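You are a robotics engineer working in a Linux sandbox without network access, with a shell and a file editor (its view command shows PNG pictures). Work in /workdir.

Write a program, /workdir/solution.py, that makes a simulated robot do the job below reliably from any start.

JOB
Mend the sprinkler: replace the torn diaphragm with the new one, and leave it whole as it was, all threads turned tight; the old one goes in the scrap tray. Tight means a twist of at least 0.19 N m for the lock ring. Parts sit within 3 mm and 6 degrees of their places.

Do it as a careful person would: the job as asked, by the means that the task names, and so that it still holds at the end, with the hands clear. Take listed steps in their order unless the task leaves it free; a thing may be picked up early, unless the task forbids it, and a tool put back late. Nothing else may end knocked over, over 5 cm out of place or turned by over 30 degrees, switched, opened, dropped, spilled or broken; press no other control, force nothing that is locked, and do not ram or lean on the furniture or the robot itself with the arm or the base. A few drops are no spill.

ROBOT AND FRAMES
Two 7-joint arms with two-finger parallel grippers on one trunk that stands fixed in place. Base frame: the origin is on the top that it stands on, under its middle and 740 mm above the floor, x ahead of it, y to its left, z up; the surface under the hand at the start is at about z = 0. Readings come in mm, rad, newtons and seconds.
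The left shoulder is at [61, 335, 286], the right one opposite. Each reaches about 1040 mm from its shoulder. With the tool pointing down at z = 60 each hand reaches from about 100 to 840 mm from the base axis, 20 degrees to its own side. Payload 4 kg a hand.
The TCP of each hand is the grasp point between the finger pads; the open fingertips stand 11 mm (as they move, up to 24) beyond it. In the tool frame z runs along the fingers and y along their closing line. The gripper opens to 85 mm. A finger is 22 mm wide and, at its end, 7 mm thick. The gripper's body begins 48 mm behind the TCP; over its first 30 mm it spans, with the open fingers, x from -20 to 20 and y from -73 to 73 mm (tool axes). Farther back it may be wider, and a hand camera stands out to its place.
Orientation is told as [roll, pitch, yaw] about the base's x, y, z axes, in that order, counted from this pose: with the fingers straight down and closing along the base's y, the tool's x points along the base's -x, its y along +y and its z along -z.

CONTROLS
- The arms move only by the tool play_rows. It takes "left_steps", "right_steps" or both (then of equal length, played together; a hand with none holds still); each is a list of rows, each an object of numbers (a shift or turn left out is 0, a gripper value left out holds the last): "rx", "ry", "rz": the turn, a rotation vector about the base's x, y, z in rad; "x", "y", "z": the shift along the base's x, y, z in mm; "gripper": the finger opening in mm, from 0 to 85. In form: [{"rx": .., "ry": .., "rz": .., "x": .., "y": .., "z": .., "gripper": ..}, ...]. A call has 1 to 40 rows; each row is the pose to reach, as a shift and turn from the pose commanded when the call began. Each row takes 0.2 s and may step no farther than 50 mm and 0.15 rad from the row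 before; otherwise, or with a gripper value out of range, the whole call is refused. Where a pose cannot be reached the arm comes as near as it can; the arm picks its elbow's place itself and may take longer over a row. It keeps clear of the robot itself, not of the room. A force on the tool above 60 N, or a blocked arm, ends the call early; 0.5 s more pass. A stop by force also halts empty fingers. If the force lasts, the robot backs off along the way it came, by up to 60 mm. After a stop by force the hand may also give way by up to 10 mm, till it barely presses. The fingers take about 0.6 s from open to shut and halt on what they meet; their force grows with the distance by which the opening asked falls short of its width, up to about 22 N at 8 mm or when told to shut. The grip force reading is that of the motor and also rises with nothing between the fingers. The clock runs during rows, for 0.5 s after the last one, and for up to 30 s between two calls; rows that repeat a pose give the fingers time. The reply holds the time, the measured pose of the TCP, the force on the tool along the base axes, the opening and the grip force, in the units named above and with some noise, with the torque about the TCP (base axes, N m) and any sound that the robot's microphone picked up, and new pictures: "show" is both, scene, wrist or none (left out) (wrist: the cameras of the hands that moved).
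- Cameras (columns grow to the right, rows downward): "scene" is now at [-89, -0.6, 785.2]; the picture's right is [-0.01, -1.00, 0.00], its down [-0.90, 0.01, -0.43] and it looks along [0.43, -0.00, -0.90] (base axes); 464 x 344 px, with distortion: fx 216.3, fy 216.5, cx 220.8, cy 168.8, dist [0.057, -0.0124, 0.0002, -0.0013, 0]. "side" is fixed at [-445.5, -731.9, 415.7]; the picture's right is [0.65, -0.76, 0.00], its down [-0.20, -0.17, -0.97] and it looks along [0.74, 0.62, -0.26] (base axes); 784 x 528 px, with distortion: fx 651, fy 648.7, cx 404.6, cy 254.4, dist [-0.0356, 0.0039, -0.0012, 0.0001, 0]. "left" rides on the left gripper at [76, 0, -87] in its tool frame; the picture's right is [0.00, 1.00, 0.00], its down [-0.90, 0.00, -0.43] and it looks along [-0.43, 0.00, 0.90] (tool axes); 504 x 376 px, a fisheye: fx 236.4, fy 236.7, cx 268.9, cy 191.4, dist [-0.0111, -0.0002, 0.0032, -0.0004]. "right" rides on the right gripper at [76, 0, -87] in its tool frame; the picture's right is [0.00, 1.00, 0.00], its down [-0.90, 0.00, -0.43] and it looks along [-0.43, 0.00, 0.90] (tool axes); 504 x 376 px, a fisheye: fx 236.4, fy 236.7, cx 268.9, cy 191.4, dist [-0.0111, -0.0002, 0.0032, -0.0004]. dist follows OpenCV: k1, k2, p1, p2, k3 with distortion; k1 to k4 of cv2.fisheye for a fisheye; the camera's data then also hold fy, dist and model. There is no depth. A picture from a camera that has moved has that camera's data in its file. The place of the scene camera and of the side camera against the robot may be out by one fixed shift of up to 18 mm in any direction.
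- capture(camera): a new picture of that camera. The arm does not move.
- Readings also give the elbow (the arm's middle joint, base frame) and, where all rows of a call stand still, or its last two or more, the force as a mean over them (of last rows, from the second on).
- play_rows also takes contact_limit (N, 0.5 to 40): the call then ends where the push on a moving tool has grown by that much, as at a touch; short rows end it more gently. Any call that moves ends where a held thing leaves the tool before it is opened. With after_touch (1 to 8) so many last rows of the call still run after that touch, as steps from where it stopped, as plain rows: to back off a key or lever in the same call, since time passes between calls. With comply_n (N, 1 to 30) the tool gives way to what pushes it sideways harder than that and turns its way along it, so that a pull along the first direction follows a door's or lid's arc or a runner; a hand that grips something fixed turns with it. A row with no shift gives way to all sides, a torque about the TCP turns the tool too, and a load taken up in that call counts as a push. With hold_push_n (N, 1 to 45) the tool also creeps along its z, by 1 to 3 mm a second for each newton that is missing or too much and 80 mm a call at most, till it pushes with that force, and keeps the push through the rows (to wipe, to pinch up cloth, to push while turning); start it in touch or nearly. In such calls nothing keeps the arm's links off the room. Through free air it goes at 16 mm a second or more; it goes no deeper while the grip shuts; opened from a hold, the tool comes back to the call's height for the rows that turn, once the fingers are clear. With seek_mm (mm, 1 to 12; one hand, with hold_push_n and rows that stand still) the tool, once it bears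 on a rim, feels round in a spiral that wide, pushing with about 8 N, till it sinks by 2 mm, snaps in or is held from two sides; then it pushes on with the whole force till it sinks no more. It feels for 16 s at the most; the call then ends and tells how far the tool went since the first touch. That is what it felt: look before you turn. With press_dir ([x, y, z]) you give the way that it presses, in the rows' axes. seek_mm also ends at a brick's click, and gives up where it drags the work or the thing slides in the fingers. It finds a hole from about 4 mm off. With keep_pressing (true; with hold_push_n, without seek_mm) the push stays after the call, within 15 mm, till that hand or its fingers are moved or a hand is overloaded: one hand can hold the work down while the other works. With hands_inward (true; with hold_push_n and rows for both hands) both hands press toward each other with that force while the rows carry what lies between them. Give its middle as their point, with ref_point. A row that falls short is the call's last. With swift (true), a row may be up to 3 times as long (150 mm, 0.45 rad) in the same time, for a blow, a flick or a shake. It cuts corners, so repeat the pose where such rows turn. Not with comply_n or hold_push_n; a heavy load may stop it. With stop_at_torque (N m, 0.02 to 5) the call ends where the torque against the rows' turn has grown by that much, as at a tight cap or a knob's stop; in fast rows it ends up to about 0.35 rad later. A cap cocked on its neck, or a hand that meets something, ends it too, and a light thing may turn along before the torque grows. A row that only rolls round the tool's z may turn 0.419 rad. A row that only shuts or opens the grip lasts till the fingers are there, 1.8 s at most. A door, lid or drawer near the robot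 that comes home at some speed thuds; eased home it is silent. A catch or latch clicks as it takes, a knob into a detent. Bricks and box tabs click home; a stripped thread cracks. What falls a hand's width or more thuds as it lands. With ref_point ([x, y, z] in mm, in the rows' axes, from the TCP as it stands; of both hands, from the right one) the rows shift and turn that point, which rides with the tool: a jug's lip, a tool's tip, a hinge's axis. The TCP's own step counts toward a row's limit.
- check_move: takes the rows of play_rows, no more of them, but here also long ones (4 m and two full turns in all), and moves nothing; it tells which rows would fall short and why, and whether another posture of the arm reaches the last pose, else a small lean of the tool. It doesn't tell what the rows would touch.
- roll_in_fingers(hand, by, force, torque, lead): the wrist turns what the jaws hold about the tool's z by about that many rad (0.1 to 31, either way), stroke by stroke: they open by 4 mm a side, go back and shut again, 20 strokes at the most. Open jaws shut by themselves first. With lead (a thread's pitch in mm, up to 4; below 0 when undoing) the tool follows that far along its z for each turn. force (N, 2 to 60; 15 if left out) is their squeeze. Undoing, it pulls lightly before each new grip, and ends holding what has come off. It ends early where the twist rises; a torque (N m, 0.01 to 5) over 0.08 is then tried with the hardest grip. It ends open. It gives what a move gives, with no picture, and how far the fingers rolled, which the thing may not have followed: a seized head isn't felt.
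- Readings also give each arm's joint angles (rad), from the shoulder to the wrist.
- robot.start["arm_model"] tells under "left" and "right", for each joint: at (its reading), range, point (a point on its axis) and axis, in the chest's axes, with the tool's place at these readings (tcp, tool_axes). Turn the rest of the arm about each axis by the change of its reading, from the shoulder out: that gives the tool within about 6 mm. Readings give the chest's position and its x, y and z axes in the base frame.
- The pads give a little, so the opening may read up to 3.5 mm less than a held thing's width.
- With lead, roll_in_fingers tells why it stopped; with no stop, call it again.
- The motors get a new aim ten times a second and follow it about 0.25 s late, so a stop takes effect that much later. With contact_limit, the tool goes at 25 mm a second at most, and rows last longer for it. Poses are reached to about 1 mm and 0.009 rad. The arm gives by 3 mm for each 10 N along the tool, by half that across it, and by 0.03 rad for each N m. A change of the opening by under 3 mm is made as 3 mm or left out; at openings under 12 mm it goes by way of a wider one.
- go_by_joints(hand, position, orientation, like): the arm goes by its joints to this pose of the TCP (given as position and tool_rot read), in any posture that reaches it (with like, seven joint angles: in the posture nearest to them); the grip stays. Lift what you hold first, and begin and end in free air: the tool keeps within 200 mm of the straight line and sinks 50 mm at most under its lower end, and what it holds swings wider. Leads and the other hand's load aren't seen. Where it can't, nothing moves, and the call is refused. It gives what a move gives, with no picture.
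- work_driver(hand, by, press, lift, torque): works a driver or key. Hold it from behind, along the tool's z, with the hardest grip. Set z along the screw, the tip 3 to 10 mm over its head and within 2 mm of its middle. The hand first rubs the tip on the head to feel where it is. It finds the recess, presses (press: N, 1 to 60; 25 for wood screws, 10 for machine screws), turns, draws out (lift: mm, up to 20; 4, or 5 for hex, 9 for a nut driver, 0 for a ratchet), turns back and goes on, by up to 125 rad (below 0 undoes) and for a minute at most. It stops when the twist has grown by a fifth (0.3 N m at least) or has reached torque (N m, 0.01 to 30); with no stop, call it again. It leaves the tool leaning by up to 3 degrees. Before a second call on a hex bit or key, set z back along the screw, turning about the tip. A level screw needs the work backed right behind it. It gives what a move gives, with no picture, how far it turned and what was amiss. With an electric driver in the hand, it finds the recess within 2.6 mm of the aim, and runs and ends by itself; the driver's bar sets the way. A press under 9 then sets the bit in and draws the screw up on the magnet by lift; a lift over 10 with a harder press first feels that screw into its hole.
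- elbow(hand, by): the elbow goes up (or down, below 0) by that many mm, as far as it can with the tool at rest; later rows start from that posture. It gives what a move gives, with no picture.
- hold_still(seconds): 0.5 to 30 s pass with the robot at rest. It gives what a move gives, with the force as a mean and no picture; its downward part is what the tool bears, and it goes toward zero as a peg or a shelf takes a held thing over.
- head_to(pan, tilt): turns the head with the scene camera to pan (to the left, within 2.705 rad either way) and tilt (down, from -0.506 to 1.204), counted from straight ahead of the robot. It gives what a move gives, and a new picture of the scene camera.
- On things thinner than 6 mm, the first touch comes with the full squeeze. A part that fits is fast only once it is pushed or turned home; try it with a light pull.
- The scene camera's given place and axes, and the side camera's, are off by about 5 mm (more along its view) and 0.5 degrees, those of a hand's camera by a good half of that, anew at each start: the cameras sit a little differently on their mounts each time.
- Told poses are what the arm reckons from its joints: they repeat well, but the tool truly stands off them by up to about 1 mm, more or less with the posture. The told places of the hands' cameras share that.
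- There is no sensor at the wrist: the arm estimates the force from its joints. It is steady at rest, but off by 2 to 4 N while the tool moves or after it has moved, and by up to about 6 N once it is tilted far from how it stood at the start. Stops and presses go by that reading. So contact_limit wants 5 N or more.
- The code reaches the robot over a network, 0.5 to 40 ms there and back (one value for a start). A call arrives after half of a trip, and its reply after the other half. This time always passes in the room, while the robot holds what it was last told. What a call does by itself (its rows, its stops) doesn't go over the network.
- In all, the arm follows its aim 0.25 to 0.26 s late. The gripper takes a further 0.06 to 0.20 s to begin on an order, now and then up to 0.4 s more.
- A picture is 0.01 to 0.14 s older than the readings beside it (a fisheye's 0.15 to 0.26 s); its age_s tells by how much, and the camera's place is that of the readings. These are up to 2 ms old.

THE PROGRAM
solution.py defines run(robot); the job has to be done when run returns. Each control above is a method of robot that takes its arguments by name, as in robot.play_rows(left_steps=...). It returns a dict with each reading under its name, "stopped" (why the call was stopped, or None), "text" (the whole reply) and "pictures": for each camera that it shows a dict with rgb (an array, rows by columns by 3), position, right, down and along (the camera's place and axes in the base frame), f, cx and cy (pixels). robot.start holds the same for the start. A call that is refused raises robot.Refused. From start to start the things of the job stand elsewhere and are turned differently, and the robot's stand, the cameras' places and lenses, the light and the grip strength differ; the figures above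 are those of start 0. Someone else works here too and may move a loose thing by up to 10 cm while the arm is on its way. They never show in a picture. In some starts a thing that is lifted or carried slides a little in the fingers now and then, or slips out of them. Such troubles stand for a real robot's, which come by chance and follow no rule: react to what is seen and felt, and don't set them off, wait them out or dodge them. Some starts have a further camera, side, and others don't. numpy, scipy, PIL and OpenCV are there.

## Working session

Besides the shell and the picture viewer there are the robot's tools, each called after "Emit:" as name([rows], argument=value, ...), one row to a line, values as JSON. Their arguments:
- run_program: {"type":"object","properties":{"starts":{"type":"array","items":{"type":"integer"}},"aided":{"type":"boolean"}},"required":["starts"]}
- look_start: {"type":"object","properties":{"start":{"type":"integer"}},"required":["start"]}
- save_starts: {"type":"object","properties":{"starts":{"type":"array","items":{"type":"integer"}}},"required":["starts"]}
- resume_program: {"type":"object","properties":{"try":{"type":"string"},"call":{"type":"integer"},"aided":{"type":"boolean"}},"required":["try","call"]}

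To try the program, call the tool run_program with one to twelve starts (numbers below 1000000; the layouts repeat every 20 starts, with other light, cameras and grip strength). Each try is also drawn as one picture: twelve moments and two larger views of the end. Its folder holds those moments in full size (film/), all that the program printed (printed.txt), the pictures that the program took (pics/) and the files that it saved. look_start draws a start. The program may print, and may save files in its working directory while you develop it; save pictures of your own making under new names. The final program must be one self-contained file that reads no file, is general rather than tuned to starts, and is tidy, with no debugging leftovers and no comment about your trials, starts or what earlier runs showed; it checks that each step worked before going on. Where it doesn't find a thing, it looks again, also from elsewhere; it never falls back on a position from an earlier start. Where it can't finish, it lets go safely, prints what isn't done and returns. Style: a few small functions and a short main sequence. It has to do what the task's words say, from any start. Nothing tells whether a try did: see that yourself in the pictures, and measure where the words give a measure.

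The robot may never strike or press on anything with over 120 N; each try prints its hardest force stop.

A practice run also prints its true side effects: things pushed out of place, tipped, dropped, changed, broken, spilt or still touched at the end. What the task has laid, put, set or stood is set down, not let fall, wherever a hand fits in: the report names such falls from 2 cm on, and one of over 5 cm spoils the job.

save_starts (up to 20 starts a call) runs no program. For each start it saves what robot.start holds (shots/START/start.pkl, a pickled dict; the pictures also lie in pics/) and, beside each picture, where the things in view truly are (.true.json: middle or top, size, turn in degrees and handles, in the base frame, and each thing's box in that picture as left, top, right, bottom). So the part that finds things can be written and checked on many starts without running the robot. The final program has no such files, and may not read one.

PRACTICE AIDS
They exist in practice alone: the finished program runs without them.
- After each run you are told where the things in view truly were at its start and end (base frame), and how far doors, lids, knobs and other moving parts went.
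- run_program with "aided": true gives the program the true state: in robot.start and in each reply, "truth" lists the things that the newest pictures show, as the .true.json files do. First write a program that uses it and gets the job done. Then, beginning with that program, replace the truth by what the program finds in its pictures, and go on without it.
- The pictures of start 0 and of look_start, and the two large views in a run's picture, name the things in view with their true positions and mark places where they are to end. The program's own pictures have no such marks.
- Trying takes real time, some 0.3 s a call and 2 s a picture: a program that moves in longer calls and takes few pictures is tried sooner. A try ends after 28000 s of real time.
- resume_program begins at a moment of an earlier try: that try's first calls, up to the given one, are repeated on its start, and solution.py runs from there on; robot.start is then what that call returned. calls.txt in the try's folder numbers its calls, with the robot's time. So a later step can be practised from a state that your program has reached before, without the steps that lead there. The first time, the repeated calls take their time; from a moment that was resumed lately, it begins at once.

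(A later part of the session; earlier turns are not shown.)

```bash
cd /workdir && wc -l src/final.py && sed -n 1,330p src/final.py
```

```text
979 src/final.py
"""Mends the sprinkler valve: opens it, scraps the torn diaphragm, fits the new one and screws it shut.

A pose is the tool's (x, y, z, yaw, lean, roll) in the base frame, in mm and rad. A place is the middle of a foot.
Things are found by drawing their shapes into a camera's view and sliding the drawing over the picture.
"""
from contextlib import suppress
from dataclasses import dataclass
from itertools import cycle, islice, product, takewhile

import cv2
import numpy as np
from scipy.spatial.transform import Rotation

TRAVEL, PARK = 165.0, 400.0  # heights of the tool for carrying, and for passing over everything
LOOK = 70.0                  # height of the tool over a thing's middle for a close look
RISE = 3.0 / (2 * np.pi)     # of the lock ring on its thread, mm per rad
THREAD = 8.0                 # height of that thread
RIM = 62.0                   # height of a part that lies in the valve's mouth off its seat
SEEN, LIKELY = 0.35, 0.48    # the least scores of a match: where a thing is expected, and anywhere else
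LEAN = 0.35                  # of the hand, to reach a part where there is no room above it
TIGHT = 0.5                  # twist to which the lock ring is turned, N m


class Unfinished(Exception):
    """The job cannot go on."""


class Blocked(Unfinished):
    """A move lacks room or reach; another one may do."""


class Lost(Exception):
    """A part is not where it was thought to be."""


# ---------------------------------------------------------------- geometry

def turned(yaw, pitch=0.0, roll=0.0):
    return Rotation.from_euler('xyz', [roll, pitch, yaw]).as_matrix()


def tool_axes(pose):
    return turned(*pose[3:]) @ np.diag([-1.0, 1.0, -1.0])


def over(at, z, yaw, lean=0.0):
    return np.array([at[0], at[1], z, yaw, lean, 0.0])


def backed(pose, distance):
    return np.r_[pose[:3] - distance * tool_axes(pose)[:, 2], pose[3:]]


def raised(pose, z=TRAVEL):
    """The pose drawn back to a height, where it leans no more than a little."""
    pose = np.r_[pose[:4], np.clip(pose[4], -LEAN, LEAN), pose[5]]
    return backed(pose, (z - pose[2]) / np.cos(pose[4]))


def apart(a, b):
    return np.hypot(a[0] - b[0], a[1] - b[1])


def in_valve(at):
    return at[2] > 40


def pivot(start, end, angle):
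    """The point of the bench about which a turn by an angle takes start to end."""
    turn = turned(angle)[:2, :2]
    return np.r_[np.linalg.solve(np.eye(2) - turn, end[:2] - turn @ start[:2]), 0]


def block(*spans, step=np.inf):
    """Points that fill a box, its corners included."""
    lines = [np.unique(np.linspace(low, high, int(np.ceil((high - low) / step - 1e-9).clip(1)) + 1))
             for low, high in spans]
    return np.stack(np.meshgrid(*lines), -1).reshape(-1, 3)


def places(step, near):
    """Places on the bench, the nearest first."""
    return sorted(block((0, 640), (-480, 480), (0, 0), step=step), key=lambda at: apart(at, near))


def box(centre, half, yaw=0.0, pitch=0.0):
    return np.array(centre, float), np.array(half, float), turned(yaw, pitch)


def gap(points, boxes):
    return np.min([np.linalg.norm(np.maximum(np.abs((points - centre) @ axes) - half, 0), axis=-1)
                   for centre, half, axes in boxes], 0)


def clearance(poses, opening, boxes):
    """For each pose, how far the fingers, the gripper and its camera stay from the boxes."""
    w = opening / 2
    hand = np.vstack([block(*spans, step=24) for spans in (
        ((-11, 11), (-w - 9, w + 9), (-10, 24)), ((-16, 16), (-w - 30, w + 30), (-35, -12)),
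        ((-20, 20), (-73, 73), (-93, -45)), ((-38, 38), (-38, 38), (-190, -95)), ((-57, -38), (-18, 18), (-115, -78)),
        ((60, 98), (-20, 20), (-115, -76)), ((38, 85), (-50, 50), (-172, -125)),
        ((-36, 36), (-36, 36), (-350, -210)))])
    return gap(np.array([hand @ tool_axes(pose).T + pose[:3] for pose in poses]), boxes).min(1)


# ---------------------------------------------------------------- shapes

def drum(radius, low, high):
    angles = np.linspace(0, 2 * np.pi, 36, endpoint=False)
    return np.vstack([np.c_[radius * np.cos(angles), radius * np.sin(angles), np.full(36, z)] for z in (low, high)])


def pipe(radius, start, end):
    return drum(radius, start, end)[:, ::-1] + [0, 0, 33]


def panel(left, right, low, high):
    return np.array([(across, 0.577 * z - 97, z) for across in (left, right) for z in (low, high)])


def diaphragm(rubber, stem, *marks):
    return [(drum(22, 0, 3), rubber), *marks, (drum(6, 3, 15), stem), (drum(4, 15, 22), stem)]


# What things look like: coloured convex solids, drawn in this order.
GREY, BLACK, WHITE = (150, 150, 145), (25, 25, 30), (220, 220, 215)
GREEN, RED, WOOD, BRASS = (35, 95, 55), (185, 55, 45), (185, 160, 110), (150, 120, 60)
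RING = [(drum(29.5, 0, 20), (45, 45, 50)), (drum(19, 20, 20), BLACK)]
BONNET = [(drum(22, 0, 4), GREEN), (drum(18, 4, 30), GREEN), (drum(5, 37, 37), WHITE)]
LYING_BONNET = [BONNET[0], (np.vstack([drum(17.4, 4, 25), drum(14, 30, 30)]), GREEN), (drum(5, 30, 36), GREY)]
SPRING = [(drum(10, 0, 0), (130,) * 3), (drum(7, 0, 16), (145,) * 3), (drum(7, 16, 16), (165,) * 3),
          (drum(4, 16.1, 16.1), (60,) * 3)]
LYING_SPRING = [(block((7, 7), (-10, 10), (-2, 18)), (135,) * 3), (block((0, 0), (-7, 7), (0, 16)), (115,) * 3),
                *[(block((-4, -4), (-5, 5), (z, z + 1.6)), (165,) * 3) for z in np.arange(0.8, 15, 3.2)]]
NEW = diaphragm(BLACK, (35, 100, 185))
TORN = diaphragm((130, 127, 120), BRASS, (block((11, 15), (-10, 2), (3, 3)), BLACK),
                 *[(drum(5, 3, 3) + [x, y, 0], (140, 85, 30)) for x, y in ((-5.5, -13.5), (-12, 4), (8, 13.5))])
CAP = [(drum(30, 50, 70), BLACK), (drum(18, 70, 91), GREEN), (drum(5, 98, 98), WHITE)]
RING_ON_VALVE = [RING[0], (drum(18, 20, 33), GREEN), (drum(5, 40, 40), WHITE)]
VALVE = [(block((-160, 160), (-50, 50), (0, 12)), WOOD), (pipe(14, -155, 152), WHITE),
         (pipe(16, -58, 88), GREEN), (drum(14, 45, 78) + [70, 0, 0], BLACK)] + CAP
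TRAY = [(block((-65, 65), (-50, 50), (0, 22)), RED)]
LEAFLET = [(panel(*edges), colour) for colour, *panels in (
    ((205, 205, 200), (-210, 210, 0, 265)), ((115, 115, 115), (-195, 46, 238, 257), (50, 178, 108, 124)),
    ((145, 160, 145), (-95, 195, 128, 158), (-185, -110, 15, 80)),
    ((113, 108, 77), (-190, -110, 168, 192), (-85, 35, 52, 84), (54, 192, 40, 82)),
    ((50, 60, 60), (-66, -38, 168, 186), (132, 156, 168, 188), (-30, -6, 216, 234), (168, 194, 214, 236),
     (-128, -104, 104, 122), (-168, -132, 54, 80))) for edges in panels]

# What the hand has to keep clear of.
ROBOT_BULK = [box((-13, 0, 103), (87, 25, 13)), box((0, 0, 45), (48, 48, 45)), box((60, 330, 200), (60, 60, 200)),
              box((60, -330, 200), (60, 60, 200)), box((-77, 0, 432), (20, 20, 327), pitch=-0.24)]
VALVE_BULK = [box((0, 0, 6), (160, 50, 6)), box((0, 0, 25), (170, 24, 25)), box((0, 0, 49), (30, 30, 49)),
              box((85, 0, 50), (18, 18, 50)), box((127, 0, 14), (7, 36, 14)), box((-127, 0, 14), (7, 36, 14))]
TRAY_BULK = [box((63 * side, 0, 11), (2, 50, 11)) for side in (-1, 1)] + \
            [box((0, 48 * side, 11), (65, 2, 11)) for side in (-1, 1)]
LEAFLET_BULK = [box((0, -21, 133), (4, 210, 153), np.pi / 2, 0.523), box((0, 40, 65), (210, 60, 65))]


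@dataclass(eq=False)
class Thing:
    name: str
    solids: list
    bulk: list
    at: np.ndarray = None
    yaw: float = 0.0

    def boxes(self):
        axes = turned(self.yaw)
        return [(self.at + axes @ centre, half, axes @ own) for centre, half, own in self.bulk]


class Rest:
    """A way for a part to lie: upright, or at a tilt toward +x with its waist over its place.

    It is gripped across width, with the tool at hold over the ground, and matched at the given grains.
    """

    def __init__(self, solids, width, hold=None, tilt=0.0, waist=0.0, grains=(1.2,)):
        solids = [((points - [0, 0, waist]) @ turned(0, tilt).T, colour) for points, colour in solids]
        low = min(points[:, 2].min() for points, _ in solids)
        self.solids = [(points - [0, 0, low], colour) for points, colour in solids]
        self.width, self.hold, self.tilt, self.grains = width, hold or 28 - width / 11, tilt, grains
        lopsided = any(apart(points.mean(0), (0, 0)) > 1 for points, _ in solids)
        self.headings = np.arange(24) * np.pi / 12 if lopsided else [0.0]

    def match(self, picture, at, span, heading):
        solids, eye = self.solids, (picture['position'] - at) @ turned(heading)
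        if 0 < self.tilt < np.pi:
            solids = sorted(solids, key=lambda solid: -np.linalg.norm(solid[0].mean(0) - eye))
        ground, scores = {0: GREY, 4: RED, 12: WOOD}.get(at[2], GREEN), []
        for grain in self.grains:
            score, at, _ = match(picture, solids, at, 4 if scores else span, grain, heading, ground)
            scores.append(score)
        return np.mean(scores), at, heading, self


class Part(Thing):
    """A round part whose foot sits at seat in the valve. Its first rest is the upright one."""

    def __init__(self, name, seat, *rests):
        self.radius, _, self.height = np.vstack([points for points, _ in rests[0].solids]).max(0)
        hexagon = [box((0, 0, self.height / 2), (self.radius, 0.58 * self.radius, self.height / 2), yaw)
                   for yaw in np.radians([0, 60, 120])]
        super().__init__(name, rests[0].solids, hexagon)
        self.seat, self.rests, self.rest, self.heading = seat, rests, rests[0], 0.0
        self.leads = []  # the places that hunts for it have led to

    @property
    def fallen(self):
        return self.rest.tilt > 0

    def opening(self, at):
        return self.rest.width + (12 if in_valve(at) else 24)

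    def along(self, yaw):
        """How well a hand at a yaw lines up with the way that the part has fallen, from -1 to 1."""
        return np.cos(yaw - self.heading) if self.rest.tilt < np.pi else -1.0

    def righting(self, yaw):
        """The lean at which a hand that gripped the fallen part at a yaw has turned it farthest toward upright."""
        return self.along(yaw) ** 2 * (-0.75 if self.along(yaw) > 0 else 0.95)

    def match(self, picture, at, span):
        """Score, place, heading and rest of the best fit near a place; of like fits, the one that is expected."""
        rests = self.rests[:1] if in_valve(at) else self.rests
        return max((rest.match(picture, at, span, heading) for rest in rests for heading in rest.headings),
                   key=lambda found: found[0] + 0.03 * (found[3] is self.rest)
                   + 0.02 * np.sin(found[3].tilt) * np.cos(found[2] - self.heading))


class Ring(Part):
    def match(self, picture, at, span):
        if in_valve(at):
            return *match(picture, RING_ON_VALVE, at, span), self.rests[0]
        return super().match(picture, at, span)


class Bonnet(Part):
    def match(self, picture, at, span):
        """Where it lies loose, it is also looked for with all that is not green blanked out."""
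        red, green, blue = cv2.GaussianBlur(np.float32(picture['rgb']), (0, 0), 0.8).transpose(2, 0, 1)
        kept = cv2.morphologyEx(np.uint8((green > 1.3 * red + 8) & (green > blue)), cv2.MORPH_CLOSE, np.ones((21, 21)))
        views = [picture, dict(picture, rgb=np.where(kept[..., None], picture['rgb'], np.uint8(GREY)))]
        return ranked(Part.match(self, view, at, span) for view in views[:1 if in_valve(at) else 2])[0]


class Spring(Part):
    def match(self, picture, at, span):
        """Its bare steel is found by the glitter, whichever way it lies; only then do the shapes count."""
        grey = np.float32(picture['rgb']).mean(2)
        glitter = cv2.GaussianBlur(np.abs(grey - cv2.GaussianBlur(grey, (0, 0), 2)), (0, 0), 2)
        view = dict(picture, rgb=np.dstack([-20 * glitter] * 3))
        rough, at, _ = match(view, [(drum(7, 3, 12), BLACK)], at, span, 2.4)
        score, *how = super().match(picture, at, 5)
        return (rough + score) / 2, *how


# ---------------------------------------------------------------- vision

def project(picture, points):
    x, y, z = ((points - picture['position']) @ np.array(picture[axis]) for axis in ('right', 'down', 'along'))
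    k = picture['dist']
    if picture['model'] == 'fisheye':
        radius = np.hypot(x, y) + 1e-9
        angle = np.arctan2(radius, z)
        scale = angle * np.polyval([*k[::-1], 1], angle ** 2) / radius
    else:
        z = np.maximum(z, 1)
        scale = np.polyval([k[4], k[1], k[0], 1], np.minimum((x * x + y * y) / z ** 2, 3)) / z
    return np.float32(picture['cx'] + picture['f'] * x * scale), np.float32(picture['cy'] + picture['fy'] * y * scale)


def from_above(picture, centre, cells, grain):
    """The picture laid out on the level plane through centre, at grain mm a pixel."""
    steps = np.arange(-cells, cells + 1) * grain
    u, v = project(picture, np.stack(np.meshgrid(steps, steps, 0), -1)[:, :, 0] + centre)
    return np.float32(cv2.remap(picture['rgb'], u, v, cv2.INTER_LINEAR, borderMode=cv2.BORDER_REPLICATE))


def edges(image):
    contrasts = image @ np.float32([[0.33, 0.8, -0.3], [0.33, -0.8, -0.3], [0.33, 0.0, 0.6]])
    return cv2.GaussianBlur(contrasts, (0, 0), 1.2) - cv2.GaussianBlur(contrasts, (0, 0), 4)


def drawing(eye, solids, at, grain, yaw, ground):
    """The solids as seen from eye, laid out like from_above: the plane's height, the drawing's edges and its mask."""
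    corners = [points @ turned(yaw).T + at for points, _ in solids]
    level = np.vstack(corners)[:, 2].mean()
    outlines = [(eye + (points - eye) * (level - eye[2]) / (points[:, 2:] - eye[2]) - at)[:, :2] / grain
                for points in corners]
    half = int(np.abs(np.vstack(outlines)).max()) + 10
    canvas = np.full((8 * half + 4, 8 * half + 4, 4), (*ground, 0), np.uint8)
    for outline, (_, colour) in zip(outlines, solids):
        cv2.fillConvexPoly(canvas, cv2.convexHull(np.int32((outline + half) * 64 + 24.5)), (*colour, 255), shift=4)
    canvas = np.float32(cv2.resize(canvas, (2 * half + 1,) * 2, interpolation=cv2.INTER_AREA))
    return level, edges(canvas[..., :3]), cv2.dilate(canvas[..., 3], np.ones((13, 13))) / 255


def match(picture, solids, at, span, grain=1.2, yaw=0.0, ground=GREY):
    """Score (1 at best), place and yaw of the best fit of the solids within span of a place."""
    level, template, mask = drawing(np.array(picture['position']), solids, at, grain, yaw, ground)
    reach = int(span / grain) + 2
    view = edges(from_above(picture, np.r_[at[:2], level], len(mask) // 2 + reach, grain))
    strength = np.sum(template ** 2 * mask[..., None])
    overlap = cv2.matchTemplate(view, template * mask[..., None], cv2.TM_CCORR)
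    energy = cv2.matchTemplate((view ** 2).sum(2), mask, cv2.TM_CCORR)
    _, score, _, (i, j) = cv2.minMaxLoc((overlap / np.sqrt(strength * (energy + 0.1 * strength)))[1:-1, 1:-1])
    shift = [np.clip((c - a) / (2 * (2 * b - a - c) + 1e-9), -1, 1)
             for a, b, c in (overlap[j + 1, i:i + 3], overlap[j:j + 3, i + 1])]
    return score, at + np.r_[(np.array([i, j]) + 1 + shift - reach) * grain, 0], yaw


def ranked(matches):
    return sorted(matches, key=lambda found: -found[0])


def search(picture, solids, yaws, grain):
    """The best fit anywhere on the bench."""
    def refined(score, at, yaw):
        for step in (0.08, 0.03):
            score, at, yaw = ranked(match(picture, solids, at, 30, grain, yaw + k * step) for k in (-1, 0, 1))[0]
        return score, at, yaw
    rough = ranked(match(picture, solids, at, 85, grain, yaw)
                   for at in block((20, 660), (-400, 400), (0, 0), step=160) for yaw in yaws)
    return ranked(refined(*found) for found in rough[:10])[0]


# ---------------------------------------------------------------- an arm
```

```bash
cd /workdir && sed -n 330,660p src/final.py
```

```text
class Arm:
    def __init__(self, robot, side):
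        self.robot, self.side, self.reply = robot, side, robot.start
        self.model = {key: np.array(value) for key, value in robot.start['arm_model'][side].items()}
        self.shoulder = self.model['point'][0]
        self.pose = self.measured(0.0)
        self.squint, self.drift = np.zeros((2, 3))  # how far off its camera sees: in the hand's axes, in the base's

    def read(self, name):
        return np.array(self.reply[f'{self.side}_{name}'])

    def measured(self, yaw):
        """The pose as it reads, within half a turn of a yaw."""
        roll, lean, reading = self.read('tool_rot')
        return np.r_[self.read('position'), yaw + np.angle(np.exp(1j * (reading - yaw))), lean, roll]

    def bearing(self, at):
        return np.arctan2(at[1] - self.shoulder[1], at[0] - self.shoulder[0])

    def reaches(self, at, spare=0):
        """Whether the wrist gets above a place, or to where a pose needs it."""
        return 265 + spare < apart(backed(at, 310) if len(at) > 3 else at, self.shoulder) < 710 - spare

    def allows(self, pose, boxes):
        """Whether the joints allow a pose, with the forearm clear of the boxes."""
        if abs(pose[4]) <= LEAN or not self.reaches(pose):
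            return self.reaches(pose)
        (angles, points), (low, high) = self.posture(pose), self.model['range'].T
        return (np.all((low + 0.15 < angles) & (angles < high - 0.15))
                and gap(np.linspace(points[3], points[5], 12), boxes).min() > 90)

    def yaws(self, at):
        """The turns that the wrist allows over a place."""
        return self.bearing(at) + np.pi + 0.3 * self.model['axis'][0][2] + np.linspace(-2.4, 2.4, 33)

    def posture(self, pose):
        """The angles and places of the joints for a pose, with the elbow up and the wrist not wound round."""
        model, sense = self.model, self.model['axis'][0][2]
        bearing, free = self.bearing(pose), [0, 1, 3, 4, 5, 6]
        angles = np.array([sense * bearing, 0.6, -0.4, 1.7, 0.0, 0.85, sense * (pose[3] - bearing - np.pi)])
        step = np.ones(6)
        for _ in takewhile(lambda _: np.abs(step).max() > 1e-3, range(40)):
            turn, shift, axes, points = np.eye(3), np.array(self.robot.start['chest position']), [], []
            for axis, point, angle in zip(model['axis'], model['point'], angles - model['at']):
                axes.append(turn @ axis)
                points.append(turn @ point + shift)
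                turn = turn @ Rotation.from_rotvec(axis * angle).as_matrix()
                shift = points[-1] - turn @ point
            tcp = turn @ model['tcp'] + shift
            miss = np.r_[(pose[:3] - tcp) / 300,
                         Rotation.from_matrix(tool_axes(pose) @ model['tool_axes'] @ turn.T).as_rotvec()]
            slopes = np.c_[np.cross(axes, tcp - points) / 300, axes].T[:, free]
            step = np.linalg.solve(slopes.T @ slopes + 1e-4 * np.eye(6), slopes.T @ miss)
            angles[free] += step * min(1, 0.4 / (np.abs(step).max() + 1e-9))
        return angles, points

    def follow(self, reply, pose):
        """Notes where a call left the tool, and returns whether it was stopped on its way to pose."""
        self.reply, stopped = reply, reply['stopped']
        self.pose = self.measured((self.pose[3] + pose[3]) / 2) if stopped else np.array(pose, float)
        if stopped and 'left the tool' in stopped:
            self.release()
            raise Lost
        return bool(stopped)

    def move(self, pose, step=45.0, **options):
        change = pose - self.pose
        if abs(change[3]) > 3:
            return self.move(self.pose + change / 2, step, **options) or self.move(pose, step, **options)
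        count = int(max(np.linalg.norm(change[:3]) / step, np.linalg.norm(change[3:]) / 0.14)) + 1
        rows = []
        for share in np.arange(1, count + 1) / count:
            twist = Rotation.from_matrix(tool_axes(self.pose + share * change) @ tool_axes(self.pose).T).as_rotvec()
            rows.append(dict(zip(('x', 'y', 'z', 'rx', 'ry', 'rz'), np.r_[share * change[:3], twist].tolist())))
        return self.follow(self.robot.play_rows(**{f'{self.side}_steps': rows}, **options), pose)

    def go(self, pose, step=45.0):
        """A move through free air, which has to arrive."""
        if self.move(pose, step):
            raise Unfinished(f'the {self.side} arm was stopped')
        miss = np.linalg.norm(self.read('position') - pose[:3])
        if miss > 10:
            self.pose = self.measured(pose[3])
            raise Blocked(f'the {self.side} arm fell short')
        if miss > 1.2:
            self.pose[:3] = self.read('position')

    def go_by_joints(self, pose):
        orientation = [0.0, float(pose[4]), float(np.angle(np.exp(1j * pose[3])))]
        try:
            reply = self.robot.go_by_joints(hand=self.side, position=pose[:3].tolist(), orientation=orientation,
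                                            like=self.posture(pose)[0].tolist())
        except self.robot.Refused:
            raise Blocked(f'no way through for the {self.side} arm') from None
        if self.follow(reply, pose):
            raise Unfinished(f'the {self.side} arm was stopped')

    def park(self):
        at = 330, np.copysign(600, self.shoulder[1])
        self.go_by_joints(over(at, PARK, self.bearing(at) + np.pi))

    def grip(self, opening):
        self.follow(self.robot.play_rows(**{f'{self.side}_steps': [{'gripper': float(opening)}] * 2}), self.pose)

    def release(self):
        self.grip(min(85, self.read('width') + 12))

    def clasp(self, width=None):
        """Shuts the fingers. They have to close on something, and on the width if one is given."""
        self.grip(0)
        if self.read('width') < 3 or width and abs(self.read('width') - width) > 4:
            self.release()
            raise Lost

    def picture(self):
        self.robot.hold_still(seconds=0.5)  # pictures lag behind the readings
        picture = dict(self.robot.capture(camera=self.side)['pictures'][self.side])
        picture['position'] = picture['position'] - turned(*self.pose[3:]) @ self.squint - self.drift
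        return picture


# ---------------------------------------------------------------- the bench: what stands where, and the ways between

class Bench:
    def __init__(self, robot):
        self.robot = robot
        self.arms = [Arm(robot, 'left'), Arm(robot, 'right')]  # the first one works on the valve
        self.busy = None                                       # the arm that is not parked
        self.held = None                                       # the part in its hand
        self.yaw = np.pi                                       # of the hand at the valve
        self.overview, self.head_error = None, np.zeros(3)
        self.gazes = cycle([(0.0, 1.1), (0.0, 1.0), (0.5, 1.0), (-0.5, 1.0), (0.0, 0.8), (0.0, 1.2)])
        self.valve = Thing('valve', VALVE, VALVE_BULK)
        self.tray = Thing('scrap tray', TRAY, TRAY_BULK)
        self.leaflet = Thing('leaflet', LEAFLET, LEAFLET_BULK)
        side, top = np.pi / 2, np.pi
        self.ring = Ring('lock ring', 58, Rest(RING, 60, 22), Rest(RING + [(drum(27, 0, 0), BLACK)], 60, None, side, 10),
                         Rest([(drum(29.5, 0, 20), BLACK), (drum(17, 16, 16), (95,) * 3)], 60, None, top))
        self.bonnet = Bonnet('bonnet', 61, Rest(BONNET, 36, 35), Rest(LYING_BONNET, 36, None, 1.72, 17),
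                           Rest(BONNET[::-1] + [(drum(9, 0, 0), BLACK)], 44, 35, top))
        self.spring = Spring('spring', 73, Rest(SPRING, 14, 27), Rest(LYING_SPRING, 14, None, side, 8, (2.0, 0.35)))
        self.torn = Part('torn diaphragm', 58, Rest(TORN, 12, 29.5),
                         *[Rest(diaphragm((shade,) * 3, BRASS), 44, None, 2.37, 1.5) for shade in (125, 170)])
        self.new = Part('new diaphragm', 58, Rest(NEW, 12, 29.5), Rest(NEW, 44, None, 2.37, 1.5))
        self.parts = [self.ring, self.bonnet, self.spring, self.torn, self.new]

    def placed(self):
        return [thing for thing in (self.valve, self.tray, self.leaflet, *self.parts) if thing.at is not None]

    def boxes(self, inside=None):
        """All that the hand keeps clear of, but for what it has to reach into at a place."""
        return ROBOT_BULK + [bulk for thing in self.placed() for bulk in thing.boxes()
                             if inside is None or thing in (self.tray, self.leaflet) or apart(thing.at, inside) > 25]

    def seat(self, part):
        return self.valve.at + [0, 0, part.seat]

    def floor(self, at):
        """The place on the valve's board, in the tray or on the bench under a point."""
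        for thing, half, z in ((self.valve, (160, 50), 12), (self.tray, (65, 50), 4)):
            if np.all(np.abs((at - thing.at) @ turned(thing.yaw))[:2] < half):
                return np.r_[at[:2], z]
        return np.r_[at[:2], 0]

    def stances(self, arm, part, at, lean=0.0, aside=0.0):
        """An arm's poses for holding a part at a place, and the room that each has on its way in."""
        z = at[2] + part.rest.hold - 18 + 11 * abs(lean)
        poses = [backed(over(at + aside * turned(yaw)[:, 0], z, yaw, lean), 18) for yaw in arm.yaws(at)]
        ways = np.linspace([backed(pose, 20) for pose in poses], [raised(pose) for pose in poses], 5)
        boxes = self.boxes(at)
        room = np.min([clearance(stage, part.opening(at), boxes) for stage in (poses, *ways)], 0)
        return poses, room * [free > 3 and arm.allows(pose, boxes) and arm.reaches(raised(pose))
                              for pose, free in zip(poses, room)]

    def stance(self, arms, part, at, leans=(0.0, 0.2, -0.2, LEAN, -LEAN)):
        """The arm and pose for holding a part at a place: the first arm and upright, as far as there is room."""
        options, liked = [], part.yaw if at is part.at and part.yaw else self.yaw
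        for lean, arm in product(leans, [arm for arm in arms if arm.reaches(at)]):
            poses, room = self.stances(arm, part, at, lean)
            best = np.argmax(np.minimum(room, 20) + 5 * np.minimum(room, 10) - 3 * np.abs(arm.yaws(at) - liked))
            options.append((room[best], arm, poses[best]))
            if room[best] > 8:
                break
        if not options or ranked(options)[0][0] < 3:
            raise Blocked(f'no room for a hand at the {part.name}')
        return ranked(options)[0][1:]

    def fallen_stance(self, arms, part):
        """The arm and pose for gripping a fallen part so that it can be turned well toward upright."""
        options, leans = [], (0.0, LEAN, -LEAN) + (0.6, -0.6) * (part.rest.tilt > 2)
        for lean, aside, arm in product(leans, (0, 8, -8), arms):
            for pose, room in zip(*self.stances(arm, part, part.at, lean, aside)):
                turn = (lean - part.righting(pose[3])) * part.along(pose[3])
                if room > 3:
                    options.append((turn + min(room, 10) / 20 - abs(aside) / 8 - 0.3 * arms.index(arm), arm, pose))
        if not options:
            raise Blocked(f'no room for a hand at the {part.name}')
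        return ranked(options)[0][1:]

    def swing(self, arm, part, at, yaw):
        """The lowest and the highest yaw to which the upright hand can turn round a part."""
        yaws, room = arm.yaws(at), self.stances(arm, part, at)[1]
        blocked = yaws[room < 10]
        return (min(yaw, max(yaw - 1.5, yaws[0], *blocked[blocked < yaw] + 0.15)),
                max(yaw, min(yaw + 1.5, yaws[-1], *blocked[blocked > yaw] - 0.15)))

    def spots(self, part, arms):
        """Bare places for a part that the arms can use; roomy ones near the valve and well within reach first."""
        grid = np.array(places(20, self.valve.at))
        gaps = gap(grid, self.boxes()) - part.radius
        awkward = [apart(at, self.valve.at) + 4 * max(0, 50 - free) + 2 * max(0, 120 - at[0])
                   + 120 * sum(not arm.reaches(at, 80) for arm in arms) for at, free in zip(grid, gaps)]
        offered = []
        for at in grid[[k for k in np.argsort(awkward) if gaps[k] > 20]]:
            if (all(apart(at, other) > 70 for other in offered) and self.floor(at)[2] == 0
                    and all(arm.reaches(at, 25) for arm in arms)
                    and np.abs(edges(from_above(self.overview, at + self.head_error, 8, 4))).max() < 25
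                    and all(self.stances(arm, part, at)[1].max() > 20 for arm in arms)):
                offered.append(at)
                yield at

    def passable(self, arm, *stops):
        """Whether the hand can go straight from stop to stop."""
        poses = np.vstack([np.linspace(a, b, int(apart(a, b) / 25 + abs(a[3] - b[3]) / 0.2) + 4)
                           for a, b in zip(stops, stops[1:])])
        if not all(arm.reaches(pose, -10) for pose in poses):
            return False
        room = clearance(poses, arm.read('width'), self.boxes())
        return room.min() > min(20, 0.7 * room[0], 0.7 * room[-1])

    def route(self, arm, goal):
        """The stops on the way to a pose at the height for carrying; none if there is no such way."""
        start = arm.pose
        if self.passable(arm, start, goal):
            return [goal]
        for at in sorted(places(40, goal), key=lambda at: apart(at, start) + apart(at, goal)):
            for yaw in np.clip([(start[3] + goal[3]) / 2, start[3], goal[3]], *arm.yaws(at)[[0, -1]]):
                if arm.reaches(at, 10) and self.passable(arm, start, over(at, TRAVEL, yaw), goal):
                    return [over(at, TRAVEL, yaw), goal]
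        return []

    def door(self, arm, pose):
        """A pose near the given one from which the hand can rise above everything."""
        for at in places(40, pose):
            door = over(at, TRAVEL, np.clip(pose[3], *arm.yaws(at)[[0, -1]]))
            if (280 < apart(at, arm.shoulder) < 540 and self.passable(arm, pose, door)
                    and clearance(np.linspace(door, raised(door, PARK), 6), 85, self.boxes()).min() > 30):
                return door
        raise Blocked(f'no way out for the {arm.side} arm')

    def withdraw(self, park=True):
        """Takes the busy hand up above everything, and out of the way."""
        arm = self.busy
        if arm:
            arm.go(raised(arm.pose))
            door = self.door(arm, arm.pose)
            arm.go(door)
            arm.go(raised(door, PARK))
            if park:
                arm.park()
                self.busy = None

    def travel(self, arm, pose):
        """Takes the hand to the height for carrying, in line with a pose: round what stands in the way, or over it."""
        pose, stops = raised(pose), []
        if self.busy is arm:
            arm.go(raised(arm.pose))
            stops = self.route(arm, pose)
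        if not stops:
            stops = [self.door(arm, pose), pose]
            self.withdraw(park=self.busy is not arm)
            arm.go_by_joints(raised(stops[0], PARK))
            self.busy = arm
        for stop in stops:
            arm.go(stop)
        with suppress(Blocked):
            arm.go_by_joints(pose)  # the same posture each time makes poses repeat


# ---------------------------------------------------------------- finding things

def clear_view(bench):
    for arm in bench.arms:
        arm.go(raised(arm.pose, PARK))
    for arm in bench.arms:
        arm.park()


def survey(bench):
    """Finds with the head camera what has no place yet."""
    bench.withdraw()
    for pan, tilt in islice(bench.gazes, 6):
        bench.robot.head_to(pan=pan, tilt=tilt)
        bench.robot.hold_still(seconds=0.5)
        picture = bench.robot.capture(camera='scene')['pictures']['scene']
        bench.overview = bench.overview or picture
        for thing, yaws, grain, sure in ((bench.valve, np.arange(0, 6.2, 0.26), 5, 0.55),
                                         (bench.tray, np.arange(0, 3.1, 0.26), 4, 0.4),
                                         (bench.leaflet, np.arange(-0.8, 0.9, 0.16), 9, 0.44),
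                                         (bench.new, [0.0], 2.5, 0.68)):
            if thing.at is None:
                facing = bench.valve.yaw if thing is bench.leaflet else 0
                score, at, yaw = search(picture, thing.solids, np.add(yaws, facing), grain)
                if score > sure:
                    thing.at, thing.yaw = at - bench.head_error, yaw
        missing = [thing.name for thing in (bench.valve, bench.tray, bench.leaflet) if thing.at is None]
        if not missing:
            return
    raise Unfinished('not seen: ' + ', '.join(missing))


def centre(bench):
    """Measures the valve's axis, and with it the errors of the cameras, from three turns of the hand above it."""
    for _ in range(5):
        needed = [thing.at for thing in bench.placed() if thing is not bench.leaflet]
        bench.arms.sort(key=lambda arm: [not arm.reaches(at) for at in needed])
        arm, seat = bench.arms[0], bench.seat(bench.ring)
        bench.yaw = arm.yaws(seat).mean()
        bench.yaw = bench.stance([arm], bench.ring, seat, [0.0])[1][3]
        bench.travel(arm, over(seat, TRAVEL, bench.yaw))
        scores, seen, turns = [], [], []
        for yaw in (*bench.swing(arm, bench.ring, seat + [0, 0, 65], bench.yaw), bench.yaw):
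            arm.go(over(seat, 75 + LOOK, yaw))
            score, at, _ = match(arm.picture(), CAP, bench.valve.at, 35)
            scores, seen, turns = scores + [score], seen + [*at[:2]], turns + [np.c_[np.eye(2), turned(yaw)[:2, :2]]]
        answer, misfit = np.linalg.lstsq(np.vstack(turns), seen, rcond=None)[:2]
        if min(scores) < SEEN or misfit.sum() > 9:
            bench.valve.at = None
            survey(bench)
            continue
```

```bash
cd /workdir && sed -n 660,1000p src/final.py
```

```text
            continue
        shift = np.r_[answer[:2] - bench.valve.at[:2], 0]
        arm.squint, bench.head_error = arm.squint + np.r_[answer[2:], 0], bench.head_error - shift
        for thing in bench.placed():
            thing.at = thing.at + shift
        if np.linalg.norm(shift) < 2 and misfit.sum() < 2:
            return
    raise Unfinished('the valve could not be made out from close by')


def sight(bench, arm, part, pose):
    """Notes how the part lies, from a close look in line with a pose, or from upright if that view is less flat."""
    line = raised(pose, part.at[2] + part.height / 2 + LOOK)
    upright = over(part.at, line[2], line[3])
    roomy = clearance(np.linspace(line, upright, 4), arm.read('width'), bench.boxes()).min() > 10
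    arm.go(line)
    if line[4] < -0.1 and roomy and arm.reaches(upright):
        arm.go(upright)
    score, at, part.heading, part.rest = part.match(arm.picture(), part.at, 15)
    if line[4] < -0.1:
        arm.go(line)
    if score < SEEN or in_valve(at) and apart(at, part.at) > 4:
        raise Lost
    if not in_valve(at):
        part.at = at


def spy(bench, part, view):
    """The matches for a part in a hand's view down on a place, but for those that lie within or behind other things."""
    arms = sorted(bench.arms, key=lambda arm: arm is not bench.busy)
    try:
        arm, pose = bench.stance(arms, part, np.r_[view[:2], TRAVEL - part.rest.hold], [0.0])
        bench.travel(arm, pose)
    except Blocked:
        return []
    arm.grip(85)
    picture = arm.picture()
    middle, found = (pose[:3] + picture['position']) / 2, []
    for step in block((-100, 100), (-100, 100), (0, 0), step=50):
        score, at, *how = part.match(picture, bench.floor(middle + step), 25)
        hidden = gap(np.linspace(at + [0, 0, 15], picture['position']), bench.boxes()).min() < 2
        if apart(at, middle) < 125 and at[0] < 620 and abs(at[1]) < 440 and not hidden:
            found.append((score, bench.floor(at), *how))
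    if apart(middle, bench.valve.at) < 80:
        found += [part.match(picture, bench.seat(part), 2), part.match(picture, bench.valve.at + [0, 0, RIM], 20)]
    return ranked(found)


def hunt(bench, part):
    """Looks for a part at ever farther places from where the hand missed it, and checks the best finds from close by.

    The longer the hunt lasts, the less a find has to promise.
    """
    def promise(found):
        return found[0] - 0.12 * sum(apart(found[1], lead) < 20 for lead in part.leads)

    missed, part.at, bench.held, finds = bench.busy.pose, None, None, []
    for count, view in enumerate((missed, *places(120, missed))):
        finds += spy(bench, part, view)
        while max(map(promise, finds), default=0) > LIKELY + 0.01 * max(0, 14 - count):
            _, part.at, part.heading, part.rest = max(finds, key=promise)
            part.leads.append(part.at)
            with suppress(Lost, Blocked):
                approach(bench, part, bench.arms)
                return
            part.at = None
    raise Unfinished(f'the {part.name} is nowhere to be seen and reached')


def find_things(bench):
    clear_view(bench)
    survey(bench)
    centre(bench)
    if bench.new.at is None:
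        hunt(bench, bench.new)
    for part in bench.parts[:-1]:
        part.at = bench.seat(part)


# ---------------------------------------------------------------- moving parts

def approach(bench, part, arms):
    """Brings a hand over a part, by sight if it lies loose. Returns the arm and its poses for gripping.

    Where there is room, a loose part is first gripped crosswise, which centres it for the grip that carries it.
    """
    for attempt in range(5):
        if in_valve(part.at) and apart(part.at, bench.valve.at) < 5:
            part.at = bench.seat(part)
        at, heading, rest = part.at, part.heading, part.rest
        arm, pose = bench.fallen_stance(arms, part) if part.fallen else bench.stance(arms, part, at)
        poses = [pose]
        if not (part.fallen or in_valve(at) or pose[4]):
            across = max(bench.swing(arm, part, at, pose[3]), key=lambda yaw: abs(yaw - pose[3]))
            poses.insert(0, over(pose, pose[2], across))
        bench.travel(arm, poses[0])
        arm.grip(part.opening(at))
        if not in_valve(at):
            sight(bench, arm, part, poses[0])
        if apart(at, part.at) < 5 and (attempt > 1 or part.rest is rest and np.cos(part.heading - heading) > 0.9):
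            part.heading, part.rest = heading, rest
            return arm, [pose + np.r_[part.at - at, 0, 0, 0] for pose in poses]
    raise Lost


def take(bench, part, arms):
    """Picks a part up. Returns the arm, and the lean at which its hand is to set the part down."""
    arm, (*crosswise, pose) = approach(bench, part, arms)
    first = (*crosswise, pose)[0]
    arm.go(backed(first, 40))
    if arm.move(first, step=5, contact_limit=10) and arm.pose[2] > first[2] + 4:
        raise Lost
    if crosswise:
        arm.clasp(part.rest.width)
        arm.grip(part.opening(part.at))
        arm.go(pose)
    arm.clasp(None if part.fallen else part.rest.width)
    part.at, bench.held = None, part
    arm.go(backed(pose, 25), step=8)
    arm.go(raised(pose))
    return arm, part.righting(pose[3]) if part.fallen else pose[4]


def lower(bench, arm, part, at, lean=0.0):
    """Carries the part to a place and lowers it till it touches. Returns how much too high it stands."""
    pose = bench.stance([arm], part, at, [lean])[1]
    bench.travel(arm, pose)
    arm.clasp()
    arm.go(backed(pose, 35))
    arm.move(backed(pose, -6), step=3, contact_limit=6)
    return arm.pose[2] - pose[2]


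def let_go(bench, arm, part, at):
    """Opens the hand, and looks whether the part stays where it was put."""
    arm.grip(part.opening(at))
    part.at, part.yaw, bench.held = at, arm.pose[3], None
    part.heading = part.yaw + np.pi * (arm.pose[4] > 0)
    sight(bench, arm, part, arm.pose)


def lay_aside(bench, arm, part, arms, lean=0.0):
    for at in islice(bench.spots(part, arms), 12):
        with suppress(Blocked):
            if lower(bench, arm, part, at, lean) < (25 if part.fallen else 8):
                return let_go(bench, arm, part, at)
    raise Unfinished(f'no free place for the {part.name}')


def tray_floor(bench, arm, part):
    """The middle of the tray's floor, seen afresh with the part in the hand."""
    tray = bench.tray
    for _ in range(4):
        pose = bench.stance([arm], part, tray.at, [0.0])[1]
        bench.travel(arm, pose)
        arm.go(raised(pose, 20 + LOOK))
        picture = arm.picture()
        score, at, yaw = ranked(match(picture, TRAY, tray.at, 110, 5, tray.yaw + turn)
                                for turn in np.arange(-0.6, 0.7, 0.1))[0]
        moved, tray.at, tray.yaw = apart(at, tray.at), at, yaw
        if score < SEEN:
            tray.at = None
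            survey(bench)
        elif moved < 10:
            return at + [0, 0, 4]
    raise Unfinished('the scrap tray could not be made out from close by')


def check_below(bench, part):
    """After a mishap with a part, sees that the one that belongs under it is still in the valve, or fits it anew."""
    below = {bench.spring: bench.new, bench.bonnet: bench.spring, bench.ring: bench.bonnet}.get(part)
    if below and not in_valve(part.at):
        arm, pose = bench.stance(bench.arms[:1], below, below.at)
        bench.travel(arm, pose)
        try:
            sight(bench, arm, below, pose)
        except Lost:
            bring(bench, part)  # it may cover the other one
            hunt(bench, below)
            check_below(bench, below)
            bring(bench, below, bench.valve)


def bring(bench, part, goal=None):
    """Moves a part into the valve or the tray, or just out of the way. A part that is awkwardly held or will not
    go in is laid aside and taken afresh; one that is lost is looked for."""
    for _ in range(16):
        arms = sorted(bench.arms, key=lambda arm: not arm.reaches((goal or bench.valve).at))
        try:
            arm, lean = take(bench, part, arms)
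            if goal and arm is arms[0] and not (part.fallen or lean):
                at = tray_floor(bench, arm, part) if goal is bench.tray else bench.seat(part)
                if lower(bench, arm, part, at) < (2.5 if in_valve(at) else 8):
                    return let_go(bench, arm, part, at)
            lay_aside(bench, arm, part, {arm, arms[0]}, lean)
        except Lost:
            hunt(bench, part)
        if not goal and not in_valve(part.at):
            return
        if goal is bench.valve:
            check_below(bench, part)
    raise Unfinished(f'the {part.name} would not go to its place')


# ---------------------------------------------------------------- the lock ring

def span_ring(bench, z):
    """Puts the open fingers round the ring on the valve. Returns the arm and the yaws that it can turn between."""
    arm, seat = bench.arms[0], bench.seat(bench.ring)
    low, high = bench.swing(arm, bench.ring, seat, bench.yaw)
    if high - low < 0.5:
        raise Unfinished('no room to turn the lock ring')
    bench.travel(arm, over(seat, z, bench.yaw))
    arm.grip(bench.ring.opening(seat))
    arm.go(over(seat, z + 45, bench.yaw))
    if arm.move(over(seat, z, bench.yaw), step=5, contact_limit=10):
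        raise Unfinished('the fingers do not go round the lock ring')
    return arm, low, high


def unscrew(bench):
    """Turns the ring stroke by stroke, till a light pull lifts it.

    The ring leads the hand round the valve's axis, which tells that axis more exactly than the camera does.
    """
    ring, valve = bench.ring, bench.valve
    top = ring.seat + ring.rest.hold
    arm, low, high = span_ring(bench, top - THREAD)
    with suppress(Lost):  # a ring that is gone from the fingers is off its thread, too
        for z in np.arange(top - THREAD, top + 0.6 * THREAD, (high - low) * RISE):
            arm.go(over(valve.at, z, low))
            arm.clasp(ring.rest.width)
            start, z = arm.read('position'), z + (high - low) * RISE
            arm.move(over(valve.at, z, high))
            shift = 0.2 * (high - low) * (pivot(start, arm.read('position'), high - low) - valve.at)
            valve.at, arm.drift = valve.at + shift, arm.drift - shift
            fast = arm.move(over(arm.pose, z + 6, high), step=2, contact_limit=8)
            if not fast:
                arm.move(over(valve.at, min(z, top), high))
            arm.grip(ring.opening(ring.at))
            if not fast:
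                return
        raise Unfinished('the lock ring does not come free')


def twist_home(arm, seat, low):
    """Turns on in small steps while the twist grows. Returns whether the ring took the full twist."""
    twists = []
    while len(twists) < 25 and arm.pose[3] > low - 0.2 and max(twists, default=0) < TIGHT:
        arm.move(over(seat, arm.pose[2], arm.pose[3] - 0.02))
        twists.append(arm.read('torque')[2])
    return twists[-1] >= TIGHT or (len(twists) == 25 and np.mean(twists[-10:]) > 0.3)


def screw_down(bench):
    """Turns the ring stroke by stroke. Returns whether it came tight at the end of its thread."""
    ring, seat = bench.ring, bench.seat(bench.ring)
    top, wound, tight = seat[2] + ring.rest.hold, 0.0, False
    arm, low, high = span_ring(bench, top)
    while not tight and wound * RISE < 1.6 * THREAD:
        arm.go(over(seat, arm.pose[2], high))
        arm.clasp(ring.rest.width)
        z = top - min(THREAD, (wound + high - low) * RISE)
        if arm.move(over(seat, z, low), stop_at_torque=0.42) or wound * RISE > THREAD:
            tight = twist_home(arm, seat, low)
        wound += high - arm.pose[3]
        arm.grip(ring.opening(seat))
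    return tight and wound * RISE > 0.85 * THREAD


def lock(bench):
    """Screws the ring on and looks at the result; a ring that jams or does not catch is taken off and set on anew."""
    arm = bench.arms[0]
    for _ in range(3):
        bring(bench, bench.ring, bench.valve)
        with suppress(Lost):
            if screw_down(bench):
                arm.go(over(arm.pose, 75 + LOOK, arm.pose[3]))
                score, at, _ = match(arm.picture(), CAP, bench.valve.at, 10)
                if score > SEEN and apart(at, bench.valve.at) < 3:
                    return
        unscrew(bench)
        bring(bench, bench.ring)
    raise Unfinished('the lock ring does not come tight')


def leave(bench):
    """Sets down what is still held, and takes the hand away."""
    arm, troubles = bench.busy, (Unfinished, Lost, bench.robot.Refused)
    with suppress(*troubles):
        if bench.held:
            lay_aside(bench, arm, bench.held, [arm])
    with suppress(*troubles):
        if bench.held:
            arm.move(raised(arm.pose, bench.held.rest.hold - 3), step=4, contact_limit=6)
        if arm:
            arm.release()
        bench.withdraw()


def run(robot):
    bench = Bench(robot)
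    steps = [('find the things', find_things),
             ('unscrew the lock ring', unscrew),
             ('lay the lock ring aside', bring, bench.ring),
             ('lay the bonnet aside', bring, bench.bonnet),
             ('lay the spring aside', bring, bench.spring),
             ('put the torn diaphragm in the tray', bring, bench.torn, bench.tray),
             ('fit the new diaphragm', bring, bench.new, bench.valve),
             ('fit the spring', bring, bench.spring, bench.valve),
             ('fit the bonnet', bring, bench.bonnet, bench.valve),
             ('screw the lock ring tight', lock)]
    for done, (_, step, *things) in enumerate(steps):
        try:
            step(bench, *things)
        except (Unfinished, Lost, robot.Refused) as trouble:
            print(f'Stopped: {str(trouble) or "a part is not where it belongs"}.',
                  'Not done:', '; '.join(name for name, *_ in steps[done:]))
            break
    leave(bench)
```

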